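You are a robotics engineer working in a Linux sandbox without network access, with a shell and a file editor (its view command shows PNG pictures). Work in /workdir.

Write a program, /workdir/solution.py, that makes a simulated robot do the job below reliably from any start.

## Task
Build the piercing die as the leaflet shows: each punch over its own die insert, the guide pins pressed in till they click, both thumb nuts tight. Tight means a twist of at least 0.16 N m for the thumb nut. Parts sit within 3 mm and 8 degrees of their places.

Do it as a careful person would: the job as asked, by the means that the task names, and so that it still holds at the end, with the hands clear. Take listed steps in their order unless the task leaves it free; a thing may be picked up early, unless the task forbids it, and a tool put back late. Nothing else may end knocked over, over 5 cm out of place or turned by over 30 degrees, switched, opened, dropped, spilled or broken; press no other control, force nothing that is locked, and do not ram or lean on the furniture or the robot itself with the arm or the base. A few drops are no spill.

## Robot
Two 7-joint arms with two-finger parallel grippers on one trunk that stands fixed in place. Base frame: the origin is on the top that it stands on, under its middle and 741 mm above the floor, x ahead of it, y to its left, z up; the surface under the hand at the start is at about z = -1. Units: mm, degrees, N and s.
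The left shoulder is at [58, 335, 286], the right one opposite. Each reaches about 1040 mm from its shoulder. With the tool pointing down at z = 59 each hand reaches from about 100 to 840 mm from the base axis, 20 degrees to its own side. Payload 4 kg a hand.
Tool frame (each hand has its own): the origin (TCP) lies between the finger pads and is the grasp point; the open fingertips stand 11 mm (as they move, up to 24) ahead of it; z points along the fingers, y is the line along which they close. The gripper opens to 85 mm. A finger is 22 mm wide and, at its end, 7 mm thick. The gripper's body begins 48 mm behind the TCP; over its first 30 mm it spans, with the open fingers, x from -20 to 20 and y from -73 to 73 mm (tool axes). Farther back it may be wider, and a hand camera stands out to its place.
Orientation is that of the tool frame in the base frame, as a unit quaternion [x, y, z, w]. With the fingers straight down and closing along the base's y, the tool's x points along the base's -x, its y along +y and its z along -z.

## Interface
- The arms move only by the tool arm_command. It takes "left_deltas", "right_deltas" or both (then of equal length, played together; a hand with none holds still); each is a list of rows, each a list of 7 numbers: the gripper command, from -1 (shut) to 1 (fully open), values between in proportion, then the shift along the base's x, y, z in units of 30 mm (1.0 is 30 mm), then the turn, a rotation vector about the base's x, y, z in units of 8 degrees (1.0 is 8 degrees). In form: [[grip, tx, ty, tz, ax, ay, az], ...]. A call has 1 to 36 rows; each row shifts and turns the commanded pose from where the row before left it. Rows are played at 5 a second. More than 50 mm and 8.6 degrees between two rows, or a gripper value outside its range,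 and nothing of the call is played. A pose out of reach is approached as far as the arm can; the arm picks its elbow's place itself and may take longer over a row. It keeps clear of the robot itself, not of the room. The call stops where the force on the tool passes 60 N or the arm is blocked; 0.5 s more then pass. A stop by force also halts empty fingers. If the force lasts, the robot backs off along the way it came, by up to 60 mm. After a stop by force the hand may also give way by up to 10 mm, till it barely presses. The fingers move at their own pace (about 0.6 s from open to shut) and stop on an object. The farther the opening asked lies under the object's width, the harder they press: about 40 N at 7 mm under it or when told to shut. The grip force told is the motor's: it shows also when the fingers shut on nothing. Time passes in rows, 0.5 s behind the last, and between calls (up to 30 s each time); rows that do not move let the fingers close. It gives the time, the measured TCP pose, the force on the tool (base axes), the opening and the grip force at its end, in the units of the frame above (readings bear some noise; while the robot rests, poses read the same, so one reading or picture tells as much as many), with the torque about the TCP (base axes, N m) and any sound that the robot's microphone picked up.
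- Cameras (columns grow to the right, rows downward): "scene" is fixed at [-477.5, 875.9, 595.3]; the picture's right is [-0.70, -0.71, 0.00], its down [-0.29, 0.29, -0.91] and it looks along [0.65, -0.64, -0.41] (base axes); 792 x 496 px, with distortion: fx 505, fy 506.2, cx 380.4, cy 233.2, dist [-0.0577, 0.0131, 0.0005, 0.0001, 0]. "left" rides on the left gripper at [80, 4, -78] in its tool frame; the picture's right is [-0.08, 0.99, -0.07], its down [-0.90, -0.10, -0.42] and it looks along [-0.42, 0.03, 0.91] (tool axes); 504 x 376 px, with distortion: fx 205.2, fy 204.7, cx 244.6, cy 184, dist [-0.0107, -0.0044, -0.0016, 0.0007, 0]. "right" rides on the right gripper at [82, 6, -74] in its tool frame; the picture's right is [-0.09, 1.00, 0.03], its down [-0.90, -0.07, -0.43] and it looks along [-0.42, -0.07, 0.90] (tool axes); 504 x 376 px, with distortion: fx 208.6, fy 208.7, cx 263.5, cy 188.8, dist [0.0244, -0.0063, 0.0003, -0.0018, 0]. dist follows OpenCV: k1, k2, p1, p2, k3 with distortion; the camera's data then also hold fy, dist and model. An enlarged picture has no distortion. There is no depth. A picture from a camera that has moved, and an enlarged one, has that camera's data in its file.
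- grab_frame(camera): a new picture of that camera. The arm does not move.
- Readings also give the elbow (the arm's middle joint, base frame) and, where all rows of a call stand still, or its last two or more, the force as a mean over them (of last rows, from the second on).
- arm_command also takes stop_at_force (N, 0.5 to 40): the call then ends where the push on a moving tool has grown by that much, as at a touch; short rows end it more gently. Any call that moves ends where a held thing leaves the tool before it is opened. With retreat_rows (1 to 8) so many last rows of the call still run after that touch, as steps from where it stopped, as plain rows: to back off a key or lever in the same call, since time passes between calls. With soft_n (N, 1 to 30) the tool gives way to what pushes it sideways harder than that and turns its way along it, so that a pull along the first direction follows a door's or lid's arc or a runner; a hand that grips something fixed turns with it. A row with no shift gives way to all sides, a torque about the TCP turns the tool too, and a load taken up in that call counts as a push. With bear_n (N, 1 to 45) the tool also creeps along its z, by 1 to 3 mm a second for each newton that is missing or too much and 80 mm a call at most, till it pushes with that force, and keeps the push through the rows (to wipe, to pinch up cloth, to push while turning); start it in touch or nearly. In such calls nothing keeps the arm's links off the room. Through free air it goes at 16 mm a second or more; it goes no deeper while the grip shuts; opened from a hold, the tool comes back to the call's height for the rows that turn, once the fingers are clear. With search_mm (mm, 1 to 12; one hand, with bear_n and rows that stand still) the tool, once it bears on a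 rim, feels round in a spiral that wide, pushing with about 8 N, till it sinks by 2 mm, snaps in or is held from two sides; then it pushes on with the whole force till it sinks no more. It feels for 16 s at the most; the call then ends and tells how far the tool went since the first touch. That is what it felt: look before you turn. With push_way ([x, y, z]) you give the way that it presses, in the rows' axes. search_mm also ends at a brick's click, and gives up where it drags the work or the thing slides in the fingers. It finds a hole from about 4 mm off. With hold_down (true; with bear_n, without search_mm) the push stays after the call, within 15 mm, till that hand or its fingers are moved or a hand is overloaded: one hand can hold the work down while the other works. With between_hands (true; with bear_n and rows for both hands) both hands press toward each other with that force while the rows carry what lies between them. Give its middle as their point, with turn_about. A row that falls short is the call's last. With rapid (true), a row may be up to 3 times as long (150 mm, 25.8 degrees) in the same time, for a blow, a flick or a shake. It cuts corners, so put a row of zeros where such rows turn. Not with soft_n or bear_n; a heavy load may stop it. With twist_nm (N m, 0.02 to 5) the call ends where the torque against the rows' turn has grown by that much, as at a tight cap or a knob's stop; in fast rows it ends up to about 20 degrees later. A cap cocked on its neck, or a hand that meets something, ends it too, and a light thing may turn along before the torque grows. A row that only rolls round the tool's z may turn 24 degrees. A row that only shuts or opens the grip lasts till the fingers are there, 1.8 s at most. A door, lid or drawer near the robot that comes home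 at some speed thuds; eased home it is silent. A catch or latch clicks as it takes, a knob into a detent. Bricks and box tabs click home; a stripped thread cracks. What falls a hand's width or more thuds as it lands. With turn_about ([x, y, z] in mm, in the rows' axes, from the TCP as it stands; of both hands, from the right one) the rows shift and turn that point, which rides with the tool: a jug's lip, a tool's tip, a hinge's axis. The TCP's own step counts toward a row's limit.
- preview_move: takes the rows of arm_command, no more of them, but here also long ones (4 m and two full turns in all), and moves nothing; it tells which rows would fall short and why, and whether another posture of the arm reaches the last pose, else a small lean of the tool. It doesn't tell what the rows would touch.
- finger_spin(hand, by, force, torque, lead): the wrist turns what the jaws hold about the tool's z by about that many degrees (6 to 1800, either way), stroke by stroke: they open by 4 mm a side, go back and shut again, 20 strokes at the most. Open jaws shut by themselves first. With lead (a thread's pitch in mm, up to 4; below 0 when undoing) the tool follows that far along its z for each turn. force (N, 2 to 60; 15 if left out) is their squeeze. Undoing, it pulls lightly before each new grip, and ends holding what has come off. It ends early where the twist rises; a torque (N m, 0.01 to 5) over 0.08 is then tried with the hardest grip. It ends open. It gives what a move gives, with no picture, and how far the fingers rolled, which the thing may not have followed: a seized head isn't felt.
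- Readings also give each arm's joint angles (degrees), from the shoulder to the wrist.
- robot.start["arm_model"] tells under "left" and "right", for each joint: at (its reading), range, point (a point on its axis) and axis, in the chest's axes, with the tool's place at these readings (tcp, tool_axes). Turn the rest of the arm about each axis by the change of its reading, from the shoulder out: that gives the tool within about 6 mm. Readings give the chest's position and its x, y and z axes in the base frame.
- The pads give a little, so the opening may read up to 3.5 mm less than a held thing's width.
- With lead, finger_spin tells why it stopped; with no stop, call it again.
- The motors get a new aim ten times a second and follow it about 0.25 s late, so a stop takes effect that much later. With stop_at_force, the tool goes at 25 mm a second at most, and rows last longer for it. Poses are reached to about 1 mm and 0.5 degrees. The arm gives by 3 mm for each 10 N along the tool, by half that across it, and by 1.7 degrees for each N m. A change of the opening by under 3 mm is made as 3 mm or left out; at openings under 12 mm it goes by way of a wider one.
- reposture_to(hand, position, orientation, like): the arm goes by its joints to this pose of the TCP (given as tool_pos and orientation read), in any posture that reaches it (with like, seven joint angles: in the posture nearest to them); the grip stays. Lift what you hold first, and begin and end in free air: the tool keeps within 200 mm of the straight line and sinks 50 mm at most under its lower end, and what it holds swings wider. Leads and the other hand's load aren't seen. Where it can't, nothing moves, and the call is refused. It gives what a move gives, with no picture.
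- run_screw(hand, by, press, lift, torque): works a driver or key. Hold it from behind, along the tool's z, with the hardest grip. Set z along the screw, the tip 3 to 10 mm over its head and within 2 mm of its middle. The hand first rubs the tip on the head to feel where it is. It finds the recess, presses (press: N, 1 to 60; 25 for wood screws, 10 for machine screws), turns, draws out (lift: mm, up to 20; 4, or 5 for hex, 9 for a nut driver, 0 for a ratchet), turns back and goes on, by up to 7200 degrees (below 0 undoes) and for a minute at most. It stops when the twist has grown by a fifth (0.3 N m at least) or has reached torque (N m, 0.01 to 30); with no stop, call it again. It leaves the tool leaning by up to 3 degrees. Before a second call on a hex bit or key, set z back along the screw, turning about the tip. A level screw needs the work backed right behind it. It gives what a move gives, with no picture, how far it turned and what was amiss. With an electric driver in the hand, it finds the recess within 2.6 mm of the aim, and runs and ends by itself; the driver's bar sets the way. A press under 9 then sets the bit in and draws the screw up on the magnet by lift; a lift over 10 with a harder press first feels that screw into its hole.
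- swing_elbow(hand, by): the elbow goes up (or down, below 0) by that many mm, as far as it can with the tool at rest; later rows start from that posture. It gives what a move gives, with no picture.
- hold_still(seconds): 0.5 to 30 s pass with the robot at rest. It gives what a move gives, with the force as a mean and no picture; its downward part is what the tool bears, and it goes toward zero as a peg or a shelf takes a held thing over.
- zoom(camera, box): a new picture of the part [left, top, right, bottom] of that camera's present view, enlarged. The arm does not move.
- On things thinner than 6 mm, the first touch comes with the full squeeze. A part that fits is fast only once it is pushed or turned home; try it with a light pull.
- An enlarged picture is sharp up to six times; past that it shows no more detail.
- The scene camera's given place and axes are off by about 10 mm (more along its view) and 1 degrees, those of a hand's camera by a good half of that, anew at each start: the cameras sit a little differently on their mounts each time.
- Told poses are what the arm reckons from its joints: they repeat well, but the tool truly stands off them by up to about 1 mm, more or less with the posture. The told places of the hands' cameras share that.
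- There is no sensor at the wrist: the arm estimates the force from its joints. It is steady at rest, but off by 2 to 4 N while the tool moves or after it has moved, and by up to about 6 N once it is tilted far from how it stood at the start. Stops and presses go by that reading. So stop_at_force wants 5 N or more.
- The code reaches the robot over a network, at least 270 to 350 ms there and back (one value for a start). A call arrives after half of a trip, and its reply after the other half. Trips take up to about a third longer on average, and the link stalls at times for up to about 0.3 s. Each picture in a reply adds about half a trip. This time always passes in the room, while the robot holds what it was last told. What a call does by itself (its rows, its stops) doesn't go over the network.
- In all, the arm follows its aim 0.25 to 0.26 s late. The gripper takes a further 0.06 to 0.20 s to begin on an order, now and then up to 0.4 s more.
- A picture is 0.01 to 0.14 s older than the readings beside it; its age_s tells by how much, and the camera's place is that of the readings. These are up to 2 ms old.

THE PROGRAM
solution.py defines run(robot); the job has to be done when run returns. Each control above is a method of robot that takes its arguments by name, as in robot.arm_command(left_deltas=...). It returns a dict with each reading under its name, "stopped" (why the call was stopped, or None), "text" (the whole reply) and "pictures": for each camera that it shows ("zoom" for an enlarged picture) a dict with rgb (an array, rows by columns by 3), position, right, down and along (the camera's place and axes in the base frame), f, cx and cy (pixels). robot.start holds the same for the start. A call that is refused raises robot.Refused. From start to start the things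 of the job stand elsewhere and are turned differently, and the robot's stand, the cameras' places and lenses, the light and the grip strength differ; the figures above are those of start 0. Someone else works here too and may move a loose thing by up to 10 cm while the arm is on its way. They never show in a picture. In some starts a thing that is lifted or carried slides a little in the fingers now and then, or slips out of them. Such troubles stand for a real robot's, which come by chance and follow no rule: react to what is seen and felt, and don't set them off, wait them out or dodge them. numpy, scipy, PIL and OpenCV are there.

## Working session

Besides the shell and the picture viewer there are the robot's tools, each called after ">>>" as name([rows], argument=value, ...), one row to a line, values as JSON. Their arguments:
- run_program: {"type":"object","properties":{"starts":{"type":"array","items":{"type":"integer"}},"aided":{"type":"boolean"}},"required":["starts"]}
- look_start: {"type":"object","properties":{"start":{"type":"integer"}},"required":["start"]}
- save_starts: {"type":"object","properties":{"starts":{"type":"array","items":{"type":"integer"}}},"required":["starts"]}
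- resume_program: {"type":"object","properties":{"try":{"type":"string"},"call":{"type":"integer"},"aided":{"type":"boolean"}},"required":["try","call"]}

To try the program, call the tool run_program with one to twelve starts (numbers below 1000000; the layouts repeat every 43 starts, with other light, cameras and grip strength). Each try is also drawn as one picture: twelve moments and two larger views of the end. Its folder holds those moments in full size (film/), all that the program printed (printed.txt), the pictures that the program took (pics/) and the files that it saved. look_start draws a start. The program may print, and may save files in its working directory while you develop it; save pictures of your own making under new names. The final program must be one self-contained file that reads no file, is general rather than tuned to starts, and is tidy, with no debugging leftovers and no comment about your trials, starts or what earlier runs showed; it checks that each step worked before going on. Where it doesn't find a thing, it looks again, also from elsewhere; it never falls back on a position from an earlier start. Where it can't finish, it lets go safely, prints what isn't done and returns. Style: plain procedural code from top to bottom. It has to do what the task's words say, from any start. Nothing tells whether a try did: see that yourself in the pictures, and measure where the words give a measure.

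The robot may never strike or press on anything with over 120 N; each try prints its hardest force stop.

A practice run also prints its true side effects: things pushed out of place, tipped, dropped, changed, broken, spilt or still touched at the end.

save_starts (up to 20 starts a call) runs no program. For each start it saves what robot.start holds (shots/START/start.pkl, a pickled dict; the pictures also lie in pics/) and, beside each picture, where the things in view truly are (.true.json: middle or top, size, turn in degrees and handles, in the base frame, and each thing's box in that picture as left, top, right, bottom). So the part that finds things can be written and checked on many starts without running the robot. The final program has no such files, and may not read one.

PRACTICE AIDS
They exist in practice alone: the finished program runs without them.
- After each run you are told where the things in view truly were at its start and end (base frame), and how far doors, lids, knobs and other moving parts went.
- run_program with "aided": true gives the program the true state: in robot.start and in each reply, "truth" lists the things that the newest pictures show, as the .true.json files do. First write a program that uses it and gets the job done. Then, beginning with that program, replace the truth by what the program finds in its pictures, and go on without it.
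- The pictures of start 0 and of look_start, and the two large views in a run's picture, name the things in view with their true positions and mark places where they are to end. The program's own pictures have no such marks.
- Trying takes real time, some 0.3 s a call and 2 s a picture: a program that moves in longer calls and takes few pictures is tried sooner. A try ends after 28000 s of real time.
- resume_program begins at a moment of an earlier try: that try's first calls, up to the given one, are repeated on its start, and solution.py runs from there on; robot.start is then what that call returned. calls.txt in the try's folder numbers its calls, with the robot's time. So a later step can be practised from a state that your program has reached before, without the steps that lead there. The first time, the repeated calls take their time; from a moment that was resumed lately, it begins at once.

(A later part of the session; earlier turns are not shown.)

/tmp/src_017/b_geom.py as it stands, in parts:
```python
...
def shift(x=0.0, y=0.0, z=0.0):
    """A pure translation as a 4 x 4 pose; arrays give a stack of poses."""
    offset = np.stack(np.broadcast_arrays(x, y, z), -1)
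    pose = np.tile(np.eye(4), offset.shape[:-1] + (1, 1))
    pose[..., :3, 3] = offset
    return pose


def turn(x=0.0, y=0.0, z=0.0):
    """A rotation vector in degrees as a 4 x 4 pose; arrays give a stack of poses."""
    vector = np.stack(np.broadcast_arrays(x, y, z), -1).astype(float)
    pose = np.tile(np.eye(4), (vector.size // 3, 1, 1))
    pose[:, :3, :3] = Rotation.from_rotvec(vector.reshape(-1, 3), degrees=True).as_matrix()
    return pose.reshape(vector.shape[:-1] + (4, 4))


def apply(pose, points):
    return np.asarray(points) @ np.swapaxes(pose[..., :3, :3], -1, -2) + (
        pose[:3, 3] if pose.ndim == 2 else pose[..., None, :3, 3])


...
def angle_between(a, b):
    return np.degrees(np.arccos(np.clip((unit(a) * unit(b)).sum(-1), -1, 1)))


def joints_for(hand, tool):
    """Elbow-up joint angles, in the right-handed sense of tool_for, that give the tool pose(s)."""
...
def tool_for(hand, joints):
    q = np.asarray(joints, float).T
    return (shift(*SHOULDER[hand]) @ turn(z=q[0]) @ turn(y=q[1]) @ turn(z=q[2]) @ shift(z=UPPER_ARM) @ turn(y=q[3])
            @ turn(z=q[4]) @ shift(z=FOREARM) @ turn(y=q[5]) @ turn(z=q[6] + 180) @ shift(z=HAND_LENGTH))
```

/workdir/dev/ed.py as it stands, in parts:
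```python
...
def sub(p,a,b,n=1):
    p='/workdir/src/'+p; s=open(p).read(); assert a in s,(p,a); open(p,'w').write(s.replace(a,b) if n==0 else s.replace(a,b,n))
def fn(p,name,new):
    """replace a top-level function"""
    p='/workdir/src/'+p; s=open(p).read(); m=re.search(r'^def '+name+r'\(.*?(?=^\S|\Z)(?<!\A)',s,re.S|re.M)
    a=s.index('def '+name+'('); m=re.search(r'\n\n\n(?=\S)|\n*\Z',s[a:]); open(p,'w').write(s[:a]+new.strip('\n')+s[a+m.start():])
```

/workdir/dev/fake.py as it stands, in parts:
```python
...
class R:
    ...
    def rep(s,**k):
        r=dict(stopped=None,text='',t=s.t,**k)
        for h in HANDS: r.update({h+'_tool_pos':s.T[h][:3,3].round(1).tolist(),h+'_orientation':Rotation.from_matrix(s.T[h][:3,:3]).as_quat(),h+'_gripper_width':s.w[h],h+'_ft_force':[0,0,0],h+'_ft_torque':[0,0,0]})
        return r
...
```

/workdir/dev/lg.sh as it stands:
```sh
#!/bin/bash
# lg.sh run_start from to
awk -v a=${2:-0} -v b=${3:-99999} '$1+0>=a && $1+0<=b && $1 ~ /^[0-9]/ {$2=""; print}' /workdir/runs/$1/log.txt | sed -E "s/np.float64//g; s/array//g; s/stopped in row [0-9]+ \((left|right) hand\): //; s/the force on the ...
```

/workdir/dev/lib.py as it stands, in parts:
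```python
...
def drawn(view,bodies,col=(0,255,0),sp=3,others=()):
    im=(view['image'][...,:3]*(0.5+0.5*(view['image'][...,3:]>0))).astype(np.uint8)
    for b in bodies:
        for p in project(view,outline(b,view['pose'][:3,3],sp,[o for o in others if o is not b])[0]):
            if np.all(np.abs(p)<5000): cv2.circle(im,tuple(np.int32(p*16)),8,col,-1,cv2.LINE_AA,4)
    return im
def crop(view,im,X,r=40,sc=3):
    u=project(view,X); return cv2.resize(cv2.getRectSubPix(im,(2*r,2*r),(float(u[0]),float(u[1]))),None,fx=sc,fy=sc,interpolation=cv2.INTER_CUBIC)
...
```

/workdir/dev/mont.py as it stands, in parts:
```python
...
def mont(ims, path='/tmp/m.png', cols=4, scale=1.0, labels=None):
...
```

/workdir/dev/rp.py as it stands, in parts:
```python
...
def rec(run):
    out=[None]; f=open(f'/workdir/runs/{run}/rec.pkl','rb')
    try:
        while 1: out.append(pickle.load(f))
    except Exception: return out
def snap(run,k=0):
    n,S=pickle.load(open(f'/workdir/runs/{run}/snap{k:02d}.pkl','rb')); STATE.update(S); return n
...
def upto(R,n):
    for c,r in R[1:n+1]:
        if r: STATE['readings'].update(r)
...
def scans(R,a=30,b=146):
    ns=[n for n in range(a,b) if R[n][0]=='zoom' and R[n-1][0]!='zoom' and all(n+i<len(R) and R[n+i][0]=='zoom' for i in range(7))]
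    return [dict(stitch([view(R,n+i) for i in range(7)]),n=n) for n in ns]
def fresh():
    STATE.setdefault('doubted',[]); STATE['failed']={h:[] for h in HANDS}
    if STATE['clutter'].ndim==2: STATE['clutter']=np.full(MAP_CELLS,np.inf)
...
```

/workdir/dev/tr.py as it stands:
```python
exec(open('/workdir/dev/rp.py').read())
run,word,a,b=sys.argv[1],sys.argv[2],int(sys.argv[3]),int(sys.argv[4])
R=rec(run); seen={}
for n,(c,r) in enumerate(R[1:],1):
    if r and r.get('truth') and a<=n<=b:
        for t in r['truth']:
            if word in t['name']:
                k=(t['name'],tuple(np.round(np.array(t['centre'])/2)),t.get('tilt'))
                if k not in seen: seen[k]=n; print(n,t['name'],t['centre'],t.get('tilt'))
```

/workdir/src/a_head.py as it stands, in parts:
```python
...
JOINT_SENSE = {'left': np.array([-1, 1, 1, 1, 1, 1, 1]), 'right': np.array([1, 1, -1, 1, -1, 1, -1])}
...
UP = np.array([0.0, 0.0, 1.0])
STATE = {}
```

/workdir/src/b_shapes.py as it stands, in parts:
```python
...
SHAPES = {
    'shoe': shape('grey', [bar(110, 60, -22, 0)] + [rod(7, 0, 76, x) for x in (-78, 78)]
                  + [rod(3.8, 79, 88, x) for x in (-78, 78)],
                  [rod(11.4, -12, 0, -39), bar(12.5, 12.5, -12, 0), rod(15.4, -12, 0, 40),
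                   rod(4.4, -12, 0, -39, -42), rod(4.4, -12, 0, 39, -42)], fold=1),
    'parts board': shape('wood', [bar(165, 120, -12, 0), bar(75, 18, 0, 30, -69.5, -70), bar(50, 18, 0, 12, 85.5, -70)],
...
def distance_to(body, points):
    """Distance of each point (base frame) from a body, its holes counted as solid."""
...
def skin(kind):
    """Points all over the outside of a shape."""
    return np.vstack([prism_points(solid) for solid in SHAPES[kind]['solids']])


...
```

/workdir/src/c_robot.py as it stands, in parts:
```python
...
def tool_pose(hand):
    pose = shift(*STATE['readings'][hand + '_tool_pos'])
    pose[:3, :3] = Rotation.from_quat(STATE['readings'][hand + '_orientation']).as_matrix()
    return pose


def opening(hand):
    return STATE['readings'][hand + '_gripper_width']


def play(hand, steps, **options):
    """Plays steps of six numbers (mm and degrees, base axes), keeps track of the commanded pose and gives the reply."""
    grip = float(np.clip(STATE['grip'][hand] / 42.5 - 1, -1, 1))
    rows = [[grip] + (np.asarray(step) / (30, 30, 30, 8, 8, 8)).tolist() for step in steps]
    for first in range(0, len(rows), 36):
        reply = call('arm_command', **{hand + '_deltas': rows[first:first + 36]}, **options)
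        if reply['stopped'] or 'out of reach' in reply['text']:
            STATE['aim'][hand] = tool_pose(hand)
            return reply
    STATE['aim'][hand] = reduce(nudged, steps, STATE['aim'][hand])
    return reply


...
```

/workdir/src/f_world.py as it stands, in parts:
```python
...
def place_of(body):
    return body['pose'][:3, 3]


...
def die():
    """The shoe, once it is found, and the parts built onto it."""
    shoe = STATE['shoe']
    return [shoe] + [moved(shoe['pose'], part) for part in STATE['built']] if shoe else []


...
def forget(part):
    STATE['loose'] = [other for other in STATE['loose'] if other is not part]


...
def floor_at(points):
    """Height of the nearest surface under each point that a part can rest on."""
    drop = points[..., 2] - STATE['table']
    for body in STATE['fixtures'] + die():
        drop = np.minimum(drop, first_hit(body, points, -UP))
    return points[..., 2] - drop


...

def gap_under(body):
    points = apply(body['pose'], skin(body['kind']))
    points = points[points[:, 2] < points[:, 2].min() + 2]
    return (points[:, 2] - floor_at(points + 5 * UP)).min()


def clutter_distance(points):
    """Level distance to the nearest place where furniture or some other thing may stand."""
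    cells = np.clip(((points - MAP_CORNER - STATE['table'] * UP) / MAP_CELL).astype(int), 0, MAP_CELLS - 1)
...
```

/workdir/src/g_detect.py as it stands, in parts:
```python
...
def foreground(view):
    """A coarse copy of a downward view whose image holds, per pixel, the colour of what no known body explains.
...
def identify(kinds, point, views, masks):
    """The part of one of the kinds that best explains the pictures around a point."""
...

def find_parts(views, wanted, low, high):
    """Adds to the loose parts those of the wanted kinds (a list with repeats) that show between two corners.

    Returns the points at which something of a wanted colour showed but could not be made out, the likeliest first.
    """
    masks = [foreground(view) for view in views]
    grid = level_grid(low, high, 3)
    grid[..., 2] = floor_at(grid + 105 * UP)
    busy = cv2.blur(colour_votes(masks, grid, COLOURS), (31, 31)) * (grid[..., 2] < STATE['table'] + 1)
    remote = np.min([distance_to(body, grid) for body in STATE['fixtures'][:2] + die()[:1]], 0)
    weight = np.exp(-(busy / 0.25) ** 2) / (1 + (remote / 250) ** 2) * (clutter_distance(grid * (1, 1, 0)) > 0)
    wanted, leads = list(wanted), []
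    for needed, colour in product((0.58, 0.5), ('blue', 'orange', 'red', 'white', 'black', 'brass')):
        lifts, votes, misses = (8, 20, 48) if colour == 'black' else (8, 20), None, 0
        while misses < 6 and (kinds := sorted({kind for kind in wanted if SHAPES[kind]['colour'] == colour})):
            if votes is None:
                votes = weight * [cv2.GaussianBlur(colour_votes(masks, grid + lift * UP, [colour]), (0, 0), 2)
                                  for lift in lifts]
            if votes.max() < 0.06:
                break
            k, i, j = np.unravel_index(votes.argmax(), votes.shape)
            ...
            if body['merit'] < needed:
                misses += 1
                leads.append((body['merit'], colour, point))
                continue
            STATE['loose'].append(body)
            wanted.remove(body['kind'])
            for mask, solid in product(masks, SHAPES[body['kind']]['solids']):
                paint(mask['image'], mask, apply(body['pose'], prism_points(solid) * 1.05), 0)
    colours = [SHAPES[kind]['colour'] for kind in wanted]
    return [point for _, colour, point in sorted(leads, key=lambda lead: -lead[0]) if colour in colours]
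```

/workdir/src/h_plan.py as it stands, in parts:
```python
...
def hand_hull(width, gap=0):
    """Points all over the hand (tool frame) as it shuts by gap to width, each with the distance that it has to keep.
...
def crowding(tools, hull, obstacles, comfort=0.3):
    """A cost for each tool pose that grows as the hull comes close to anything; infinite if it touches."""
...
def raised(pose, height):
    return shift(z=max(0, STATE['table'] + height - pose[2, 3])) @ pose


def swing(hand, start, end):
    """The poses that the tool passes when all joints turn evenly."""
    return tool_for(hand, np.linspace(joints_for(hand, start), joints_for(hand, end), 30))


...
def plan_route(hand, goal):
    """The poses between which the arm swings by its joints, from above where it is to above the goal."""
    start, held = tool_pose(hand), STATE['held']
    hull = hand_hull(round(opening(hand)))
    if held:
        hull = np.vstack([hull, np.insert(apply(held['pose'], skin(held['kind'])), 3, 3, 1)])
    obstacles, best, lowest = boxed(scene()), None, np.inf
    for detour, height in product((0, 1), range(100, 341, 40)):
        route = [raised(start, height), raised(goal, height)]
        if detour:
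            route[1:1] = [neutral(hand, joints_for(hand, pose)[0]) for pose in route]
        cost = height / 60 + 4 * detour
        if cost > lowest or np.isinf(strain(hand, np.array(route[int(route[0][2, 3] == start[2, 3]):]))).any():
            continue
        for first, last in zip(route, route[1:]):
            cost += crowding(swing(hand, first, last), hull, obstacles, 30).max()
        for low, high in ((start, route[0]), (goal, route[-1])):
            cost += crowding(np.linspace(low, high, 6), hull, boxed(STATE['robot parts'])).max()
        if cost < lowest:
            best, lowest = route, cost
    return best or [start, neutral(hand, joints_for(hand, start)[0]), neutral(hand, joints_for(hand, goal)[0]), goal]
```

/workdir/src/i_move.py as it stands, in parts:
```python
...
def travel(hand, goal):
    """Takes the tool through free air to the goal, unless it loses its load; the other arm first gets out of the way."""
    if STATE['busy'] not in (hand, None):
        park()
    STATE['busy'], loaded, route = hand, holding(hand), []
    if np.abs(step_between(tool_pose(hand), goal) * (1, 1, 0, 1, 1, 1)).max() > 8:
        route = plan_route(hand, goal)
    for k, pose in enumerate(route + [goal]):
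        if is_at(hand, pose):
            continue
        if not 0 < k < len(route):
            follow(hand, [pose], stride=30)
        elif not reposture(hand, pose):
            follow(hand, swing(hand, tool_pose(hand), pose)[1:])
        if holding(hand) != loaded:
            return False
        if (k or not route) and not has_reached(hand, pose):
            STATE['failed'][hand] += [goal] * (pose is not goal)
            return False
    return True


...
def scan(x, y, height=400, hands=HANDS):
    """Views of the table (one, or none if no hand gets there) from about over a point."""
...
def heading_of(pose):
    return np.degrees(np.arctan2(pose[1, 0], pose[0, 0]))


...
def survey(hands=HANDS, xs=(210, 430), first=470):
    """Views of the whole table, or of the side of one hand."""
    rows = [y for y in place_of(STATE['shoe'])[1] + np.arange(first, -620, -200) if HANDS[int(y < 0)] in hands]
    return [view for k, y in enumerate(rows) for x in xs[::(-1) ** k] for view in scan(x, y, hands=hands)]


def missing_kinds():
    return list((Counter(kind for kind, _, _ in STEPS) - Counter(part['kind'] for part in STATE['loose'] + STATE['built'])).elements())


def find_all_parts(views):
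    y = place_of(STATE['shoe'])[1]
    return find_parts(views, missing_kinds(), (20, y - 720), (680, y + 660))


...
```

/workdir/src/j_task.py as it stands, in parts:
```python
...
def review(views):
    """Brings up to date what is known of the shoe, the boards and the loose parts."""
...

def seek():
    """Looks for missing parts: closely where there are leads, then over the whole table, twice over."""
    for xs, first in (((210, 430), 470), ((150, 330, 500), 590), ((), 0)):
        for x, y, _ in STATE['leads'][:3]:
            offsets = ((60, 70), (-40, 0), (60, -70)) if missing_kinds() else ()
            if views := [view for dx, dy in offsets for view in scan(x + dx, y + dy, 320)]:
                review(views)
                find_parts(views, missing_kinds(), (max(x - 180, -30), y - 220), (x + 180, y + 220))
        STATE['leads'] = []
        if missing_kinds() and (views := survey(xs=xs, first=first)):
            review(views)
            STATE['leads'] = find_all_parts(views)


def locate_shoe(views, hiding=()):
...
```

```bash
cd /workdir; dev/lg.sh 021_start4 566 1042 | cut -c1-200 | head -24; python dev/tr.py 021_start4 "small round pier" 560 1100;  python dev/tr.py 021_start2 "shoe" 0 1100; grep -n -i "force" runs/021_start2/log.txt | grep -v "stop_at_force\|bear_n" | cut -c1-400;  dev/lg.sh 021_start2 742 756
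```

```text
567 recheck (v567) -> True <small punch [205.8 515.2 26.0 h-0.2] m0.92/198>
569 . arm {saf8} [209.0 518.6 66.9] F [0.1 -2.0 0.8] w 27.6
570 recheck (v567 v570) -> True <small punch [205.8 515.1 26.1 h45.0] m0.93/396>
573 < pick_up -> <plan left c4.6 w16 gap12 grip[4.3 -0.0 40.4 t168.0 h-0.0] target[384.7 111.0 69.3 h-35.5]>
575 . rep {} [409.1 258.7 182.6] F [-0.6 -1.2 1.5] w 0.0 heard: thud stopped (left hand): the held thing left the tool
575 travel left [387.8 108.9 173.2 t168.0 h-35.5] -> False
575 < line_up -> False
575 > put_down left ([205.8 515.2 26.0 h44.8])
577 < put_down -> None
577 < fit_part -> False
577 > seek
601 locate_shoe (v587 v595 v579) -> True <shoe [377.4 149.1 21.3 h100.7] m0.73/3082>
601 find_parts (v579 v587 v595) (small punch) (225.5 39.8) (585.5 479.8) -> ([240.5 447.8 59.3] [240.5 447.8 59.3] [225.5 474.8 47.5] [225.5 474.8 47.5]) missing ['small 
629 locate_shoe (v623 v613 v603) -> True <shoe [377.4 149.0 21.2 h100.6] m0.94/261>
629 find_parts (v603 v613 v623) (small punch) (25.8 295.1) (385.8 735.1) -> ([ 31.8 718.1 47.5] [ 31.8 718.1 47.5] [ 25.8 733.1 47.5] [ 25.8 733.1 47.5]) missing ['small 
726 locate_shoe (v679 v671 v663 v687) -> True <shoe [377.9 149.4 21.4 h100.6] m0.76/6451>
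726 find_parts (v631 v639 v647 v655) (small punch) (20 -570.6) (680 809.4) -> ([410. 251.4 29.4] [410. 251.4 29.4] [407. 281.4 19.5] [407. 281.4 19.5]) missing ['small pu
751 locate_shoe (v737 v745 v729) -> True <shoe [377.6 149.2 21.5 h100.7] m0.74/2955>
751 find_parts (v729 v737 v745) (small punch) (230.0 31.4) (590.0 471.4) -> ([251. 448.4 59.3] [251. 448.4 59.3] [377. 43.4 41.5] [377. 43.4 41.5]) missing ['small punch'
775 locate_shoe (v761 v769 v753) -> True <shoe [377.5 149.3 21.6 h100.7] m0.74/2947>
775 find_parts (v753 v761 v769) (small punch) (230.0 31.4) (590.0 471.4) -> ([236. 442.4 59.3] [236. 442.4 59.3] [377. 40.4 41.6] [377. 40.4 41.6]) missing ['small punch'
799 locate_shoe (v785 v793 v777) -> True <shoe [377.5 149.3 21.4 h100.7] m0.76/2875>
799 find_parts (v777 v785 v793) (small punch) (227.0 61.4) (587.0 501.4) -> ([242. 478.4 59.3] [242. 478.4 59.3] [227. 484.4 47.5] [227. 499.4 47.5]) missing ['small punc
968 locate_shoe (v881 v857 v873 v906) -> True <shoe [377.7 149.3 21.7 h100.7] m0.78/11591> cpu2
560 small round piercing punch [206.0, 515.0, 26.0] 0
572 small round piercing punch [205.0, 515.0, 26.0] 0
573 small round piercing punch [206.0, 515.0, 68.0] 0
574 small round piercing punch [206.0, 515.0, 140.0] 0
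575 small round piercing punch [408.0, 266.0, 26.0] 77
1 die shoe [356.0, 162.0, 49.0] 0
748 die shoe [363.0, 201.0, 49.0] 0
607: 748 1555.9      . rep {} [339.1, 283.7, 134.0] F [-2.0, 2.4, 1.1] M 0.14 w 66.5 stopped (left hand): the force on the tool passed its limit at 70 N (the readings are from after the stop); the commanded pose is now the measured one
742 . fin {'by': 1800 'torque': 0.25} [357.9 240.3 120.3] F [-1.8 0.7 1.2] w 43.2 fingers rolled: 502.0 strokes: 5 stopped: the twist at the wrist rose to the torque aske
742 spin left 1800 5 -> (the twist at the wrist rose to the torque asked for 2292.0)
743 . fin {'by': 90 'torque': 0.4} [358.4 240.0 120.3] F [-2.4 3.0 0.9] w 44.4 fingers rolled: 1.0 strokes: 2 stopped: the twist at the wrist rose to the torque asked for
743 spin left 90 2 -> (the twist at the wrist rose to the torque asked for 1.0)
744 shoe v744 True <shoe [356.9 161.8 16.3 h-90.6] m0.82/745>
745 seen_in_place (thumb nut (-78 0 87) 89) 10 -> <thumb nut [-77.9 0.0 88.0 t0.6 h2.0] m0.88/165> TRUE
745 < screw_on -> True
747 < fit_part -> True cpu3
747 > do_step (thumb nut (78 0 87) 89)
747 > fit_part <thumb nut [392.9 424.3 12.3 h-0.5] m0.73/741> (thumb nut (78 0 87) 89) fn
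748 . rep {} [339.1 283.7 134.0] F [-2.0 2.4 1.1] w 66.5 stopped (left hand): the force on the tool passed its limit at 70 N (the readings are from after the stop)
748 travel left [392.9 424.3 73.6 t180.0 h-30.5] -> False
748 < pick_up -> None
748 < fit_part -> False
748 > fit_part <thumb nut [392.9 424.3 12.3 h-0.5] m0.73/741> (thumb nut (78 0 87) 89) fn
753 recheck (v753) -> True <thumb nut [392.1 423.7 13.8 t0.6 h-1.5] m0.91/162>
755 . arm {saf8} [391.7 423.8 32.9] F [-0.7 0.7 2.3] w 40.8
756 recheck (v753 v756) -> True <thumb nut [392.1 423.6 13.7 t0.4 h81.8] m0.89/324>
```

View /workdir/runs/021_start4/film.png

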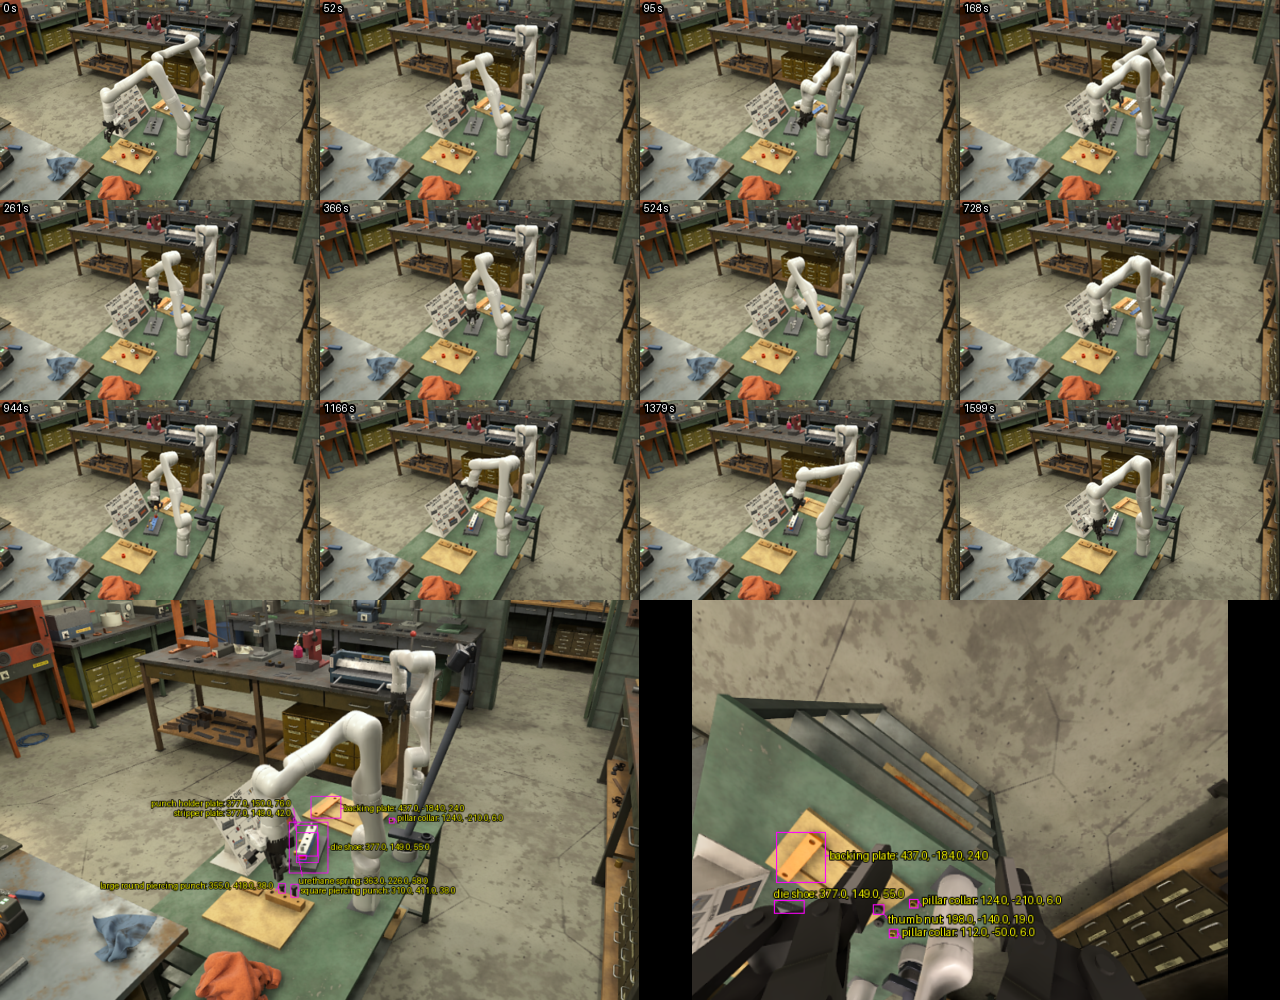

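```bash
cd /workdir/dev; cat > /tmp/v.py <<'EOF'
exec(open('/workdir/dev/rp.py').read())
R=rec('021_start2'); snap('021_start2',18)
for n in (739,743,747,748,749,750,751):
    upto(R,n); print(n,R[n][0],R[n][1]['t'],tool_pose('left')[:3,3],round(heading_of(tool_pose('left'))),np.array(R[n][1]['left_joint angles'])*JOINT_SENSE['left'],joints_for('left',tool_pose('left')).round(),opening('left'))
upto(R,747); g=shift(392.9,424.3,73.6)@turn(z=-30.5)@turn(x=180); r=plan_route('left',g); print([p[:3,3] for p in r],joints_for('left',r[-1]))
S=swing('left',r[0],r[-1]); H=hand_hull(52)
for T in S[::3]: print(T[:3,3].round(),round(heading_of(T)),min(distance_to(b,apply(T,H[:,:3])).min() for b in die()).round(1))
R=rec('021_start4'); snap('021_start4',11); V=scans(R,727,752); X=np.array([408,266,26.])
mont([crop(v,drawn(v,[STATE['shoe']],others=die()),X,70,3) for v in V])
EOF
python /tmp/v.py
```

```text
739 arm_command 1347.6 [357.7 239.7 129.2] -90 [-16.   16.7  -0.9 126.    0.5  37.4  73.1] [-17.  17.   0. 126.   0.  37.  73.] 28.7
743 finger_spin 1547.8 [358.4 240.  120.3] 161 [ 34.4  43.8 -77.6 124.9  52.8  57.5 125.4] [ -17.   18.    0.  127.   -0.   36. -177.] 44.4
747 arm_command 1552.7 [358.  240.2 162.2] 161 [ 38.9  40.7 -84.4 121.4  46.2  63.1 130.4] [ -17.   13.    0.  123.   -0.   44. -177.] 52.4
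748 reposture_to 1555.9 [339.1 283.7 134. ] -135 [ 33.1  29.  -54.  121.3  24.5  52.2  99. ] [ -7.  19.   0. 123.  -3.  48. 130.] 66.5
749 arm_command 1557.3 [339.2 283.7 173.9] -135 [ 37.2  24.7 -58.2 117.6  19.4  59.3 103.3] [ -7.  14.   0. 119.  -3.  56. 129.] 52.9
750 reposture_to 1566.4 [393.2 424.1 174.1] 74 [ 16.2  15.3  -0.3 116.1   0.2  48.7 -58.6] [ 16.  15.   0. 116.   0.  49. -59.] 53.2
751 arm_command 1568.0 [393.4 424.   73.2] 74 [ 15.7  27.8   0.3 123.4  -0.2  29.  -58.2] [ 16.  28.   0. 123.   0.  29. -59.] 53.2
[array([358. , 240.2, 162.2]), array([392.9, 424.3, 134. ])] [ 15.82  19.64   0.   119.77  -0.    40.6   46.32]
[358. 240. 162.] 161 33.2
[366. 257. 160.] 141 28.5
[374. 275. 157.] 121 25.8
[380. 293. 154.] 101 31.6
[385. 311. 151.] 81 53.6
[390. 331. 148.] 62 67.8
[393. 350. 145.] 42 74.0
[394. 370. 142.] 22 84.6
[395. 390. 139.] 2 98.2
[394. 411. 136.] -17 115.7
```

View /tmp/m.png

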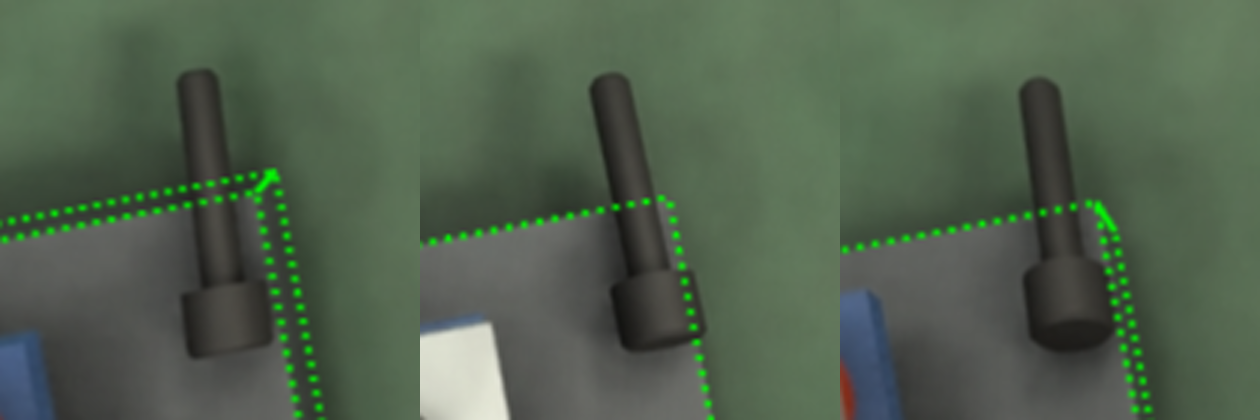

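```bash
cd /workdir/dev; cat > /tmp/e6.py <<'EOF'
exec(open('/workdir/dev/ed.py').read())
fn('h_plan.py','swing','''
def swing(hand, start, joints, end):
    """The poses that the tool passes when all joints turn evenly, from angles that hold at or under the start."""
    poses = tool_for(hand, np.linspace(joints, joints_for(hand, end), 30))
    return shift(*np.linspace((start - poses[0])[:3, 3], 0, 30).T) @ poses
''')
sub('h_plan.py','''            cost += crowding(swing(hand, first, last), hull, obstacles, 30).max()''','''            joints = joint_angles(hand) if first is route[0] else joints_for(hand, first)
            cost += crowding(swing(hand, first, joints, last), hull, obstacles, 30).max()''')
sub('i_move.py','swing(hand, tool_pose(hand), pose)[1:]','swing(hand, tool_pose(hand), joint_angles(hand), pose)[1:]')
sub('c_robot.py','''def play(''','''def joint_angles(hand):
    return STATE['readings'][hand + '_joint angles'] * JOINT_SENSE[hand]


def play(''')
EOF
python /tmp/e6.py; sed -i "s/h+'_gripper_width':s.w\[h\],/h+'_gripper_width':s.w[h],h+'_joint angles':(joints_for(h,s.T[h])*JOINT_SENSE[h]).tolist(),/" fake.py
cat > /tmp/v.py <<'EOF'
exec(open('/workdir/dev/rp.py').read())
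R=rec('021_start2'); snap('021_start2',18)
upto(R,747); g=shift(392.9,424.3,73.6)@turn(z=-30.5)@turn(x=180); r=plan_route('left',g); print([p[:3,3] for p in r])
S=swing('left',tool_pose('left'),joint_angles('left'),raised(g,140)); H=hand_hull(52)
for T in S[::4]: print(T[:3,3].round(),round(heading_of(T)),min(distance_to(b,apply(T,H[:,:3])).min() for b in die()).round(1))
R=rec('021_start4'); snap('021_start4',11); fresh(); V=scans(R,727,752); X=np.array([408,266,26.])
forget([p for p in STATE['loose'] if p['kind']=='small punch'][0]); M=[foreground(v) for v in V]
_m=merit
def merit(b,m):
    r=_m(b,m); print(place_of(b).round(),round(angle_between(b['pose'][:3,2],UP)),'m%.2f/%d merit %.2f gap %.1f'%(b['match'],b['length'],r,gap_under(b))); return r
b=identify(['small punch'],np.array([410,251.4,29.4]),V,M)
EOF
python /tmp/v.py
```

```text
[array([358. , 240.2, 162.2]), array([395.53, 230.42, 330.  ]), array([396.75, 425.39, 330.  ]), array([392.9, 424.3,  94. ])]
[358. 240. 162.] 161 33.1
[345. 261. 140.] -178 7.1
[337. 281. 125.] -156 0.0
[336. 302. 116.] -132 12.7
[342. 324. 112.] -109 42.6
[353. 349. 112.] -85 72.3
[370. 379. 118.] -61 92.0
[388. 414. 130.] -37 115.9
[413. 247.  48.] 180 m0.17/655 merit -0.08 gap 0.0
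[412. 248.  25.] 10 m0.31/295 merit -0.13 gap -0.9
[411. 241.  26.] 180 m0.12/312 merit -0.62 gap 0.0
[409. 267.  28.] 80 m0.71/574 merit 0.31 gap 19.6
[409. 268.  29.] 85 m0.57/577 merit 0.44 gap 0.8
[409. 267.  29.] 82 m0.34/577 merit 0.19 gap 0.9
[415. 252.  51.] 160 m0.23/664 merit -0.09 gap 1.2
[417. 252.  51.] 158 m0.24/667 merit -0.12 gap 1.6
[412. 253.  51.] 161 m0.21/664 merit -0.14 gap 1.9
[413. 259.  47.] 136 m0.28/667 merit 0.06 gap 1.1
[408. 263.  20.] 52 m0.41/522 merit 0.21 gap 1.4
[410. 256.  25.] 126 m0.37/397 merit -0.27 gap 3.4
[410. 268.  34.] 71 m0.46/559 merit -0.07 gap 21.9
[407. 264.  17.] 68 m0.37/495 merit 0.05 gap 3.5
[411. 262.  14.] 64 m0.27/448 merit -0.24 gap -0.5
```

```bash
cd /workdir/dev; cat > /tmp/e7.py <<'EOF'
exec(open('/workdir/dev/ed.py').read())
fn('f_world.py','gap_under','''
def gap_under(body):
    """How far a body is over the floor: its lowest points count, unless they hang over an edge."""
    points = apply(body['pose'], skin(body['kind']))
    lowest = points[points[:, 2] < points[:, 2].min() + 2]
    gap = (lowest[:, 2] - floor_at(lowest + 5 * UP)).min()
    return gap if gap < 5 else max(0, (points[:, 2] - floor_at(points + 5 * UP)).min())
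''')
sub('g_detect.py','def find_parts(views, wanted, low, high):','def find_parts(views, wanted, low, high, least=0.5):')
sub('g_detect.py','''    Returns the points at which''','''    The clearest are taken first, down to the least merit.
    Returns the points at which''')
sub('g_detect.py',"product((0.58, 0.5), (","product(np.arange(least, 0.6, 0.08)[::-1], (")
sub('g_detect.py','''    colours = [SHAPES[kind]['colour'] for kind in wanted]
    return [point for _, colour, point in sorted(leads, key=lambda lead: -lead[0]) if colour in colours]''','''    colours, points = [SHAPES[kind]['colour'] for kind in wanted], []
    for _, colour, point in sorted(leads, key=lambda lead: -lead[0]):
        if colour in colours and all(np.linalg.norm(point - other) > 70 for other in points):
            points.append(point)
    return points''')
fn('j_task.py','seek','''
def seek():
    """Looks for missing parts: closely where there are leads, then over the whole table, each time less choosy."""
    for least, xs, first in ((0.5, (210, 430), 470), (0.45, (150, 330, 500), 590), (0.33, (), 0)):
        for x, y, _ in STATE['leads'][:3]:
            offsets = ((60, 70), (-40, 0), (60, -70)) if missing_kinds() else ()
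            if views := [view for dx, dy in offsets for view in scan(x + dx, y + dy, 320)]:
                review(views)
                find_parts(views, missing_kinds(), (max(x - 180, -30), y - 220), (x + 180, y + 220), least)
        STATE['leads'] = []
        if missing_kinds() and (views := survey(xs=xs, first=first)):
            review(views)
            STATE['leads'] = find_all_parts(views)
''')
EOF
python /tmp/e7.py; python /tmp/v.py | tail -7; cd ..; dev/lg.sh 021_start2 568 582; dev/lg.sh 021_start6 400 413; dev/lg.sh 021_start0 285 384 | grep -v "shoe\|seek\|set_aside"; grep -h REFUSED runs/021_start7/log.txt | cut -c1-300
```

```text
[412. 253.  51.] 161 m0.21/664 merit -0.14 gap 1.9
[413. 259.  47.] 136 m0.28/667 merit 0.06 gap 1.1
[408. 263.  20.] 52 m0.41/522 merit 0.21 gap 1.4
[410. 256.  25.] 126 m0.37/397 merit -0.27 gap 3.4
[410. 268.  34.] 71 m0.46/559 merit 0.02 gap 9.4
[407. 264.  17.] 68 m0.37/495 merit 0.05 gap 3.5
[411. 262.  14.] 64 m0.27/448 merit -0.24 gap -0.5
568 check_grip left -> True <square punch [4.1 -0.0 39.7 t167.9 h0.0] m0.85/147>
569 shoe v569 True <shoe [356.6 162.1 16.4 h-90.5] m0.81/846>
571 . arm {saf9} [356.6 157.7 101.3] F [2.1 3.2 0.6] w 18.0
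574 shoe v574 True <shoe [356.7 162.3 16.5 h-90.5] m0.81/879>
575 seen_in_place (square punch (0 0 44.5) 59) 0.8 -> <square punch [-0.0 0.0 45.4 t0.5 h0.2] m0.90/132> TRUE [0. 0. 0.] t0
575 < fit_part -> True cpu1
575 > do_step (large punch (40 0 44.5) 59)
575 > fit_part <large punch [354.5 391.8 4.1 t86.4 h-90.1] m0.72/916> (large punch (40 0 44.5) 59) fn
580 recheck (v580) -> True <large punch [353.8 391.3 4.6 t87.7 h-90.6] m0.77/192>
580 < pick_up -> None
580 < fit_part -> False
580 > set_aside <large punch [353.8 391.3 4.6 t87.7 h-90.6] m0.77/192> fn
580 access_to_spot <large punch [353.8 391.3 4.6 t87.7 h-90.6] m0.77/192> fn inf -> fn cpu9
400 . arm {'bear_n': 16 'soft_n': 2} [317.3 90.1 52.1] F [-3.3 -5.9 14.3] w 0.0 heard: snap
404 shoe v404 True <shoe [276.9 49.8 12.8 h177.1] m0.78/966>
405 seen_in_place (guide pin (-39 -42 3) 0) 4.9 -> <guide pin [-39.1 -42.0 3.3 t0.3 h0.0] m1.08/118> TRUE
405 < fit_part -> True cpu1
405 > do_step (guide pin (39 -42 3) 0)
405 > fit_part <guide pin [569.7 610.2 7.6 t90.0 h-136.6] m0.79/139> (guide pin (39 -42 3) 0) fn
412 recheck (v412) -> True <guide pin [565.9 608.5 6.2 t92.7 h132.3] m0.84/153>
412 < pick_up -> None
412 < fit_part -> False
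412 > set_aside <guide pin [565.9 608.5 6.2 t92.7 h132.3] m0.84/153> fn
412 access_to_spot <guide pin [565.9 608.5 6.2 t92.7 h132.3] m0.84/153> fn inf -> fn cpu7
285 seen_in_place (large insert (40 0 -1) 0) 7.3 -> <large insert [40.0 -0.1 -0.7 t0.1 h0.0] m0.95/178> TRUE [ 0. -0. 0.] t0
285 < fit_part -> True cpu1
285 > do_step (guide pin (-39 -42 3) 0)
285 access_to_spot <guide pin [461.7 503.8 16.3 t90.0 h23.5] m0.64/601> fn inf -> None cpu19
285 > shove <guide pin [461.7 503.8 16.3 t90.0 h23.5] m0.64/601>
285 plan_shove <guide pin [461.7 503.8 16.3 t90.0 h23.5] m0.64/601> -> (left [462.7 536.4 38.0 t135.0 h30.0] [ 17.5 -30.3 0. ])
291 . arm {saf8} [462.7 536.7 38.4] F [2.6 1.0 1.3] w 0.0
292 . arm {saf8} [481.1 506.3 39.3] F [1.0 3.3 3.6] w 0.0
294 < shove -> True
319 find_parts (v297 v305 v313) (guide pin) (299.2 253.5) (659.2 693.5) -> () missing []
319 access_to_spot <guide pin [462.6 480.6 16.3 t90.0 h3.0] m0.60/475> fn inf -> None cpu16
319 > shove <guide pin [462.6 480.6 16.3 t90.0 h3.0] m0.60/475>
319 plan_shove <guide pin [462.6 480.6 16.3 t90.0 h3.0] m0.60/475> -> (left [449.1 457.1 36.5 t180.0 h150.0] [17.5 30.3 0. ]) cpu1
323 . arm {saf8} [449.4 457.6 37.2] F [-0.2 0.7 -0.5] w 0.0
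324 . arm {saf8} [466.5 487.8 36.8] F [0.4 1.4 0.7] w 0.0
326 < shove -> True cpu1
351 find_parts (v329 v337 v345) (guide pin) (300.1 290.9) (660.1 730.9) -> () missing []
351 access_to_spot <guide pin [463.6 504.9 16.3 t90.0 h-119.8] m0.66/468> fn inf -> None cpu18
351 > shove <guide pin [463.6 504.9 16.3 t90.0 h-119.8] m0.66/468>
351 plan_shove <guide pin [463.6 504.9 16.3 t90.0 h-119.8] m0.66/468> -> (left [468.6 531.4 36.5 t180.0 h180.0] [ -0. -35. 0.]) cpu1
355 . arm {saf8} [468.3 531.7 37.0] F [0.5 0.6 3.1] w 0.0
356 . arm {saf8} [468.2 497.1 36.9] F [-0.9 2.1 2.1] w 0.0
358 < shove -> True cpu1
383 find_parts (v361 v369 v377) (guide pin) (283.6 249.9) (643.6 689.9) -> () missing []
383 access_to_spot <guide pin [461.4 478.7 16.3 t90.0 h69.1] m0.64/466> fn inf -> fn cpu6
 287  482.4     REFUSED reposture_to it found no way there; nothing moved
```

```bash
cd /workdir/dev; python fake.py | tail -5; cd ..; dev/mk.sh; wc -l solution.py; cat dev/mk.sh; cat dev/hooks.py
```

```text
False
[('l', array([213., 522., 385.]), 0), ('l', array([433., 522., 385.]), 0), ('l', array([433., 322., 385.]), 0), ('l', array([217., 330., 385.]), 75), ('l', array([208., 121., 385.]), -45), ('l', array([428., 121., 385.]), -45), ('r', array([434., -73., 395.]), 0), ('r', array([213., -69., 395.]), 60), ('r', array([ 211., -276.,  395.]), -60), ('r', array([ 434., -273.,  395.]), 0), ('r', array([ 434., -473.,  395.]), 0), ('r', array([ 214., -473.,  395.]), 0)]
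The die is built.
1931 solution.py
1931 solution.py
#!/bin/bash
cd /workdir; cat src/*.py > solution.py; [ "$1" = final ] || cat dev/hooks.py $@ >> solution.py; python -m pyflakes solution.py 2>/dev/null; python -c "import ast;ast.parse(open('/workdir/solution.py').read())"; wc -l solution.py


# ======== DEV HOOKS (not in the final program)
import pickle as _pk, time as _tm, traceback as _tb, sys as _sys, os as _os, resource as _rs
np.set_printoptions(precision=1,suppress=True,linewidth=200)
_D=dict(depth=0,n=0,log=None,rec=None,truth=None)
def _L(*a):
    _D['log'].write('%4d %6.1f %s%s\n'%(_D['n'],STATE.get('readings',{}).get('t',0),' '*_D['depth'],' '.join(map(str,a)))); _D['log'].flush()
def _pose(T):
    return '[%.1f %.1f %.1f t%.1f h%.1f]'%(*T[:3,3],angle_between(T[:3,2],UP),heading_of(T))
def _s(x):
    if isinstance(x,dict):
        if 'kind' in x: return '<%s %s m%.2f/%d>'%(x['kind'],_pose(x['pose']),x.get('match',0),x.get('length',0))
        if 'grip' in x: return '<plan %s c%.1f w%.0f gap%d grip%s target%s>'%(x['hand'],x['cost'],x['width'],x['gap'],_pose(np.linalg.inv(x['grip'])),_pose(x['target']))
        return 'v%s'%x.get('n','') if 'image' in x else '{}'
    if isinstance(x,np.ndarray): return _pose(x) if x.shape==(4,4) else str(x) if x.size<7 else 'arr'
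    if isinstance(x,(list,tuple)): return '('+' '.join(_s(e) for e in x[:4])+')'
    if isinstance(x,float): return '%.1f'%x
    return 'fn' if callable(x) else str(x)
def _wrap(name,post=None,enter=False):
    f=globals().get(name)
    if f is None: return
    def g(*a,**k):
        head=name+' '+' '.join(_s(x) for x in a); t=_tm.process_time()
        if name in('do_step',) and _D['rec']:
            _pk.dump((_D['n'],{k:v for k,v in STATE.items() if k!='robot'}|{'readings':{k:v for k,v in STATE['readings'].items() if k!='pictures'}}),open('snap%02d.pkl'%len(STATE['built']),'wb'))
        if enter: _L('>',head)
        _D['depth']+=1
        try: r=f(*a,**k)
        finally: _D['depth']-=1
        t=_tm.process_time()-t
        _L('< '+name if enter else head,'->',_s(r),post(*a) if post else '','cpu%.0f'%t if t>1 else ''); return r
    globals()[name]=g
for _n in 'explore do_step fit_part pick_up set_aside seek line_up lower press screw_on put_down shove'.split(): _wrap(_n,enter=True)
for _n in 'travel find_fixture access_to_spot plan_shove spin'.split(): _wrap(_n)
def _tru(step,*a):
    T=_D['truth'] or []; sh=[t for t in T if 'shoe' in t['name']]
    if not sh: return ''
    S=shift(*sh[0]['centre'][:2],sh[0]['foot_top_z'][0]+22)@turn(z=sh[0]['yaw'])
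    return 'TRUE '+' '.join('%s t%s'%(np.round(local(S,t['centre'])-step[1]),t.get('tilt')) for t in T if all(w in t['name'] for w in step[0].split()) and np.linalg.norm(local(S,t['centre'])-step[1])<70)
_wrap('seen_in_place',_tru)
_wrap('calibrate',lambda h:(step_between(STATE['cameras'][h]['told'],STATE['cameras'][h]['mount']),round(STATE['cameras'][h]['scale'],4),_s(STATE['shoe'])))
_wrap('adjust_camera',lambda h,v,s,*a:[round(float(b['match']),2) for b in s])
_wrap('recheck',lambda p,*a:_s(p)); _wrap('check_grip',lambda *a:_s(STATE['held'])); _wrap('locate_shoe',lambda *a:_s(STATE['shoe']))
_wrap('find_parts',lambda *a:'missing %s\n'%missing_kinds()+'\n'.join('      '+_s(b) for b in STATE['loose']))
_call=call
def call(control,**a):
    try: r=_call(control,**a)
    except STATE['robot'].Refused as e:
        _L('REFUSED',control,e)
        if _D['rec']: _pk.dump((control,None),_D['rec'])
        _D['n']+=1; raise
    _D['n']+=1
    if r.get('truth'): _D['truth']=r['truth']
    if _D['rec']:
        q=dict(r); q['pictures']={c:dict(p,rgb=cv2.imencode('.png',p['rgb'],[cv2.IMWRITE_PNG_COMPRESSION,1])[1]) for c,p in (r.get('pictures') or {}).items()}; _pk.dump((control,q),_D['rec']); _D['rec'].flush()
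    ex=[l[:400] for l in r['text'].split('\n') if not l.startswith(('left_','right_','chest','t:','stops so','head pan')) and 'joints allow' not in l] if control!='zoom' else []
    opt={k:v for k,v in a.items() if k in('stop_at_force','bear_n','search_mm','by','torque','twist_nm','soft_n')}
    h=a.get('hand') or ('left' if 'left_deltas' in a else 'right')
    if ex or opt: _L(' .',control[:3],opt,r[h+'_tool_pos'],'F',r[h+'_ft_force'],'M',r[h+'_ft_torque'][2],'w',r[h+'_gripper_width'],*ex)
    return r
_zoomed=zoomed
def zoomed(*a,**k): return dict(_zoomed(*a,**k),n=_D['n'])
_run=run
def run(robot):
    _D.update(log=open('log.txt','w'),rec=open('rec.pkl','wb')); _pk.dump(dict(robot.start),open('start.pkl','wb'))
    try: _run(robot)
    except Exception: _L(_tb.format_exc()); print(_tb.format_exc()[-300:])
    finally: _L('END cpu',round(_tm.process_time()),'MB',_rs.getrusage(0).ru_maxrss//1024,'built',len(STATE['built']))
```

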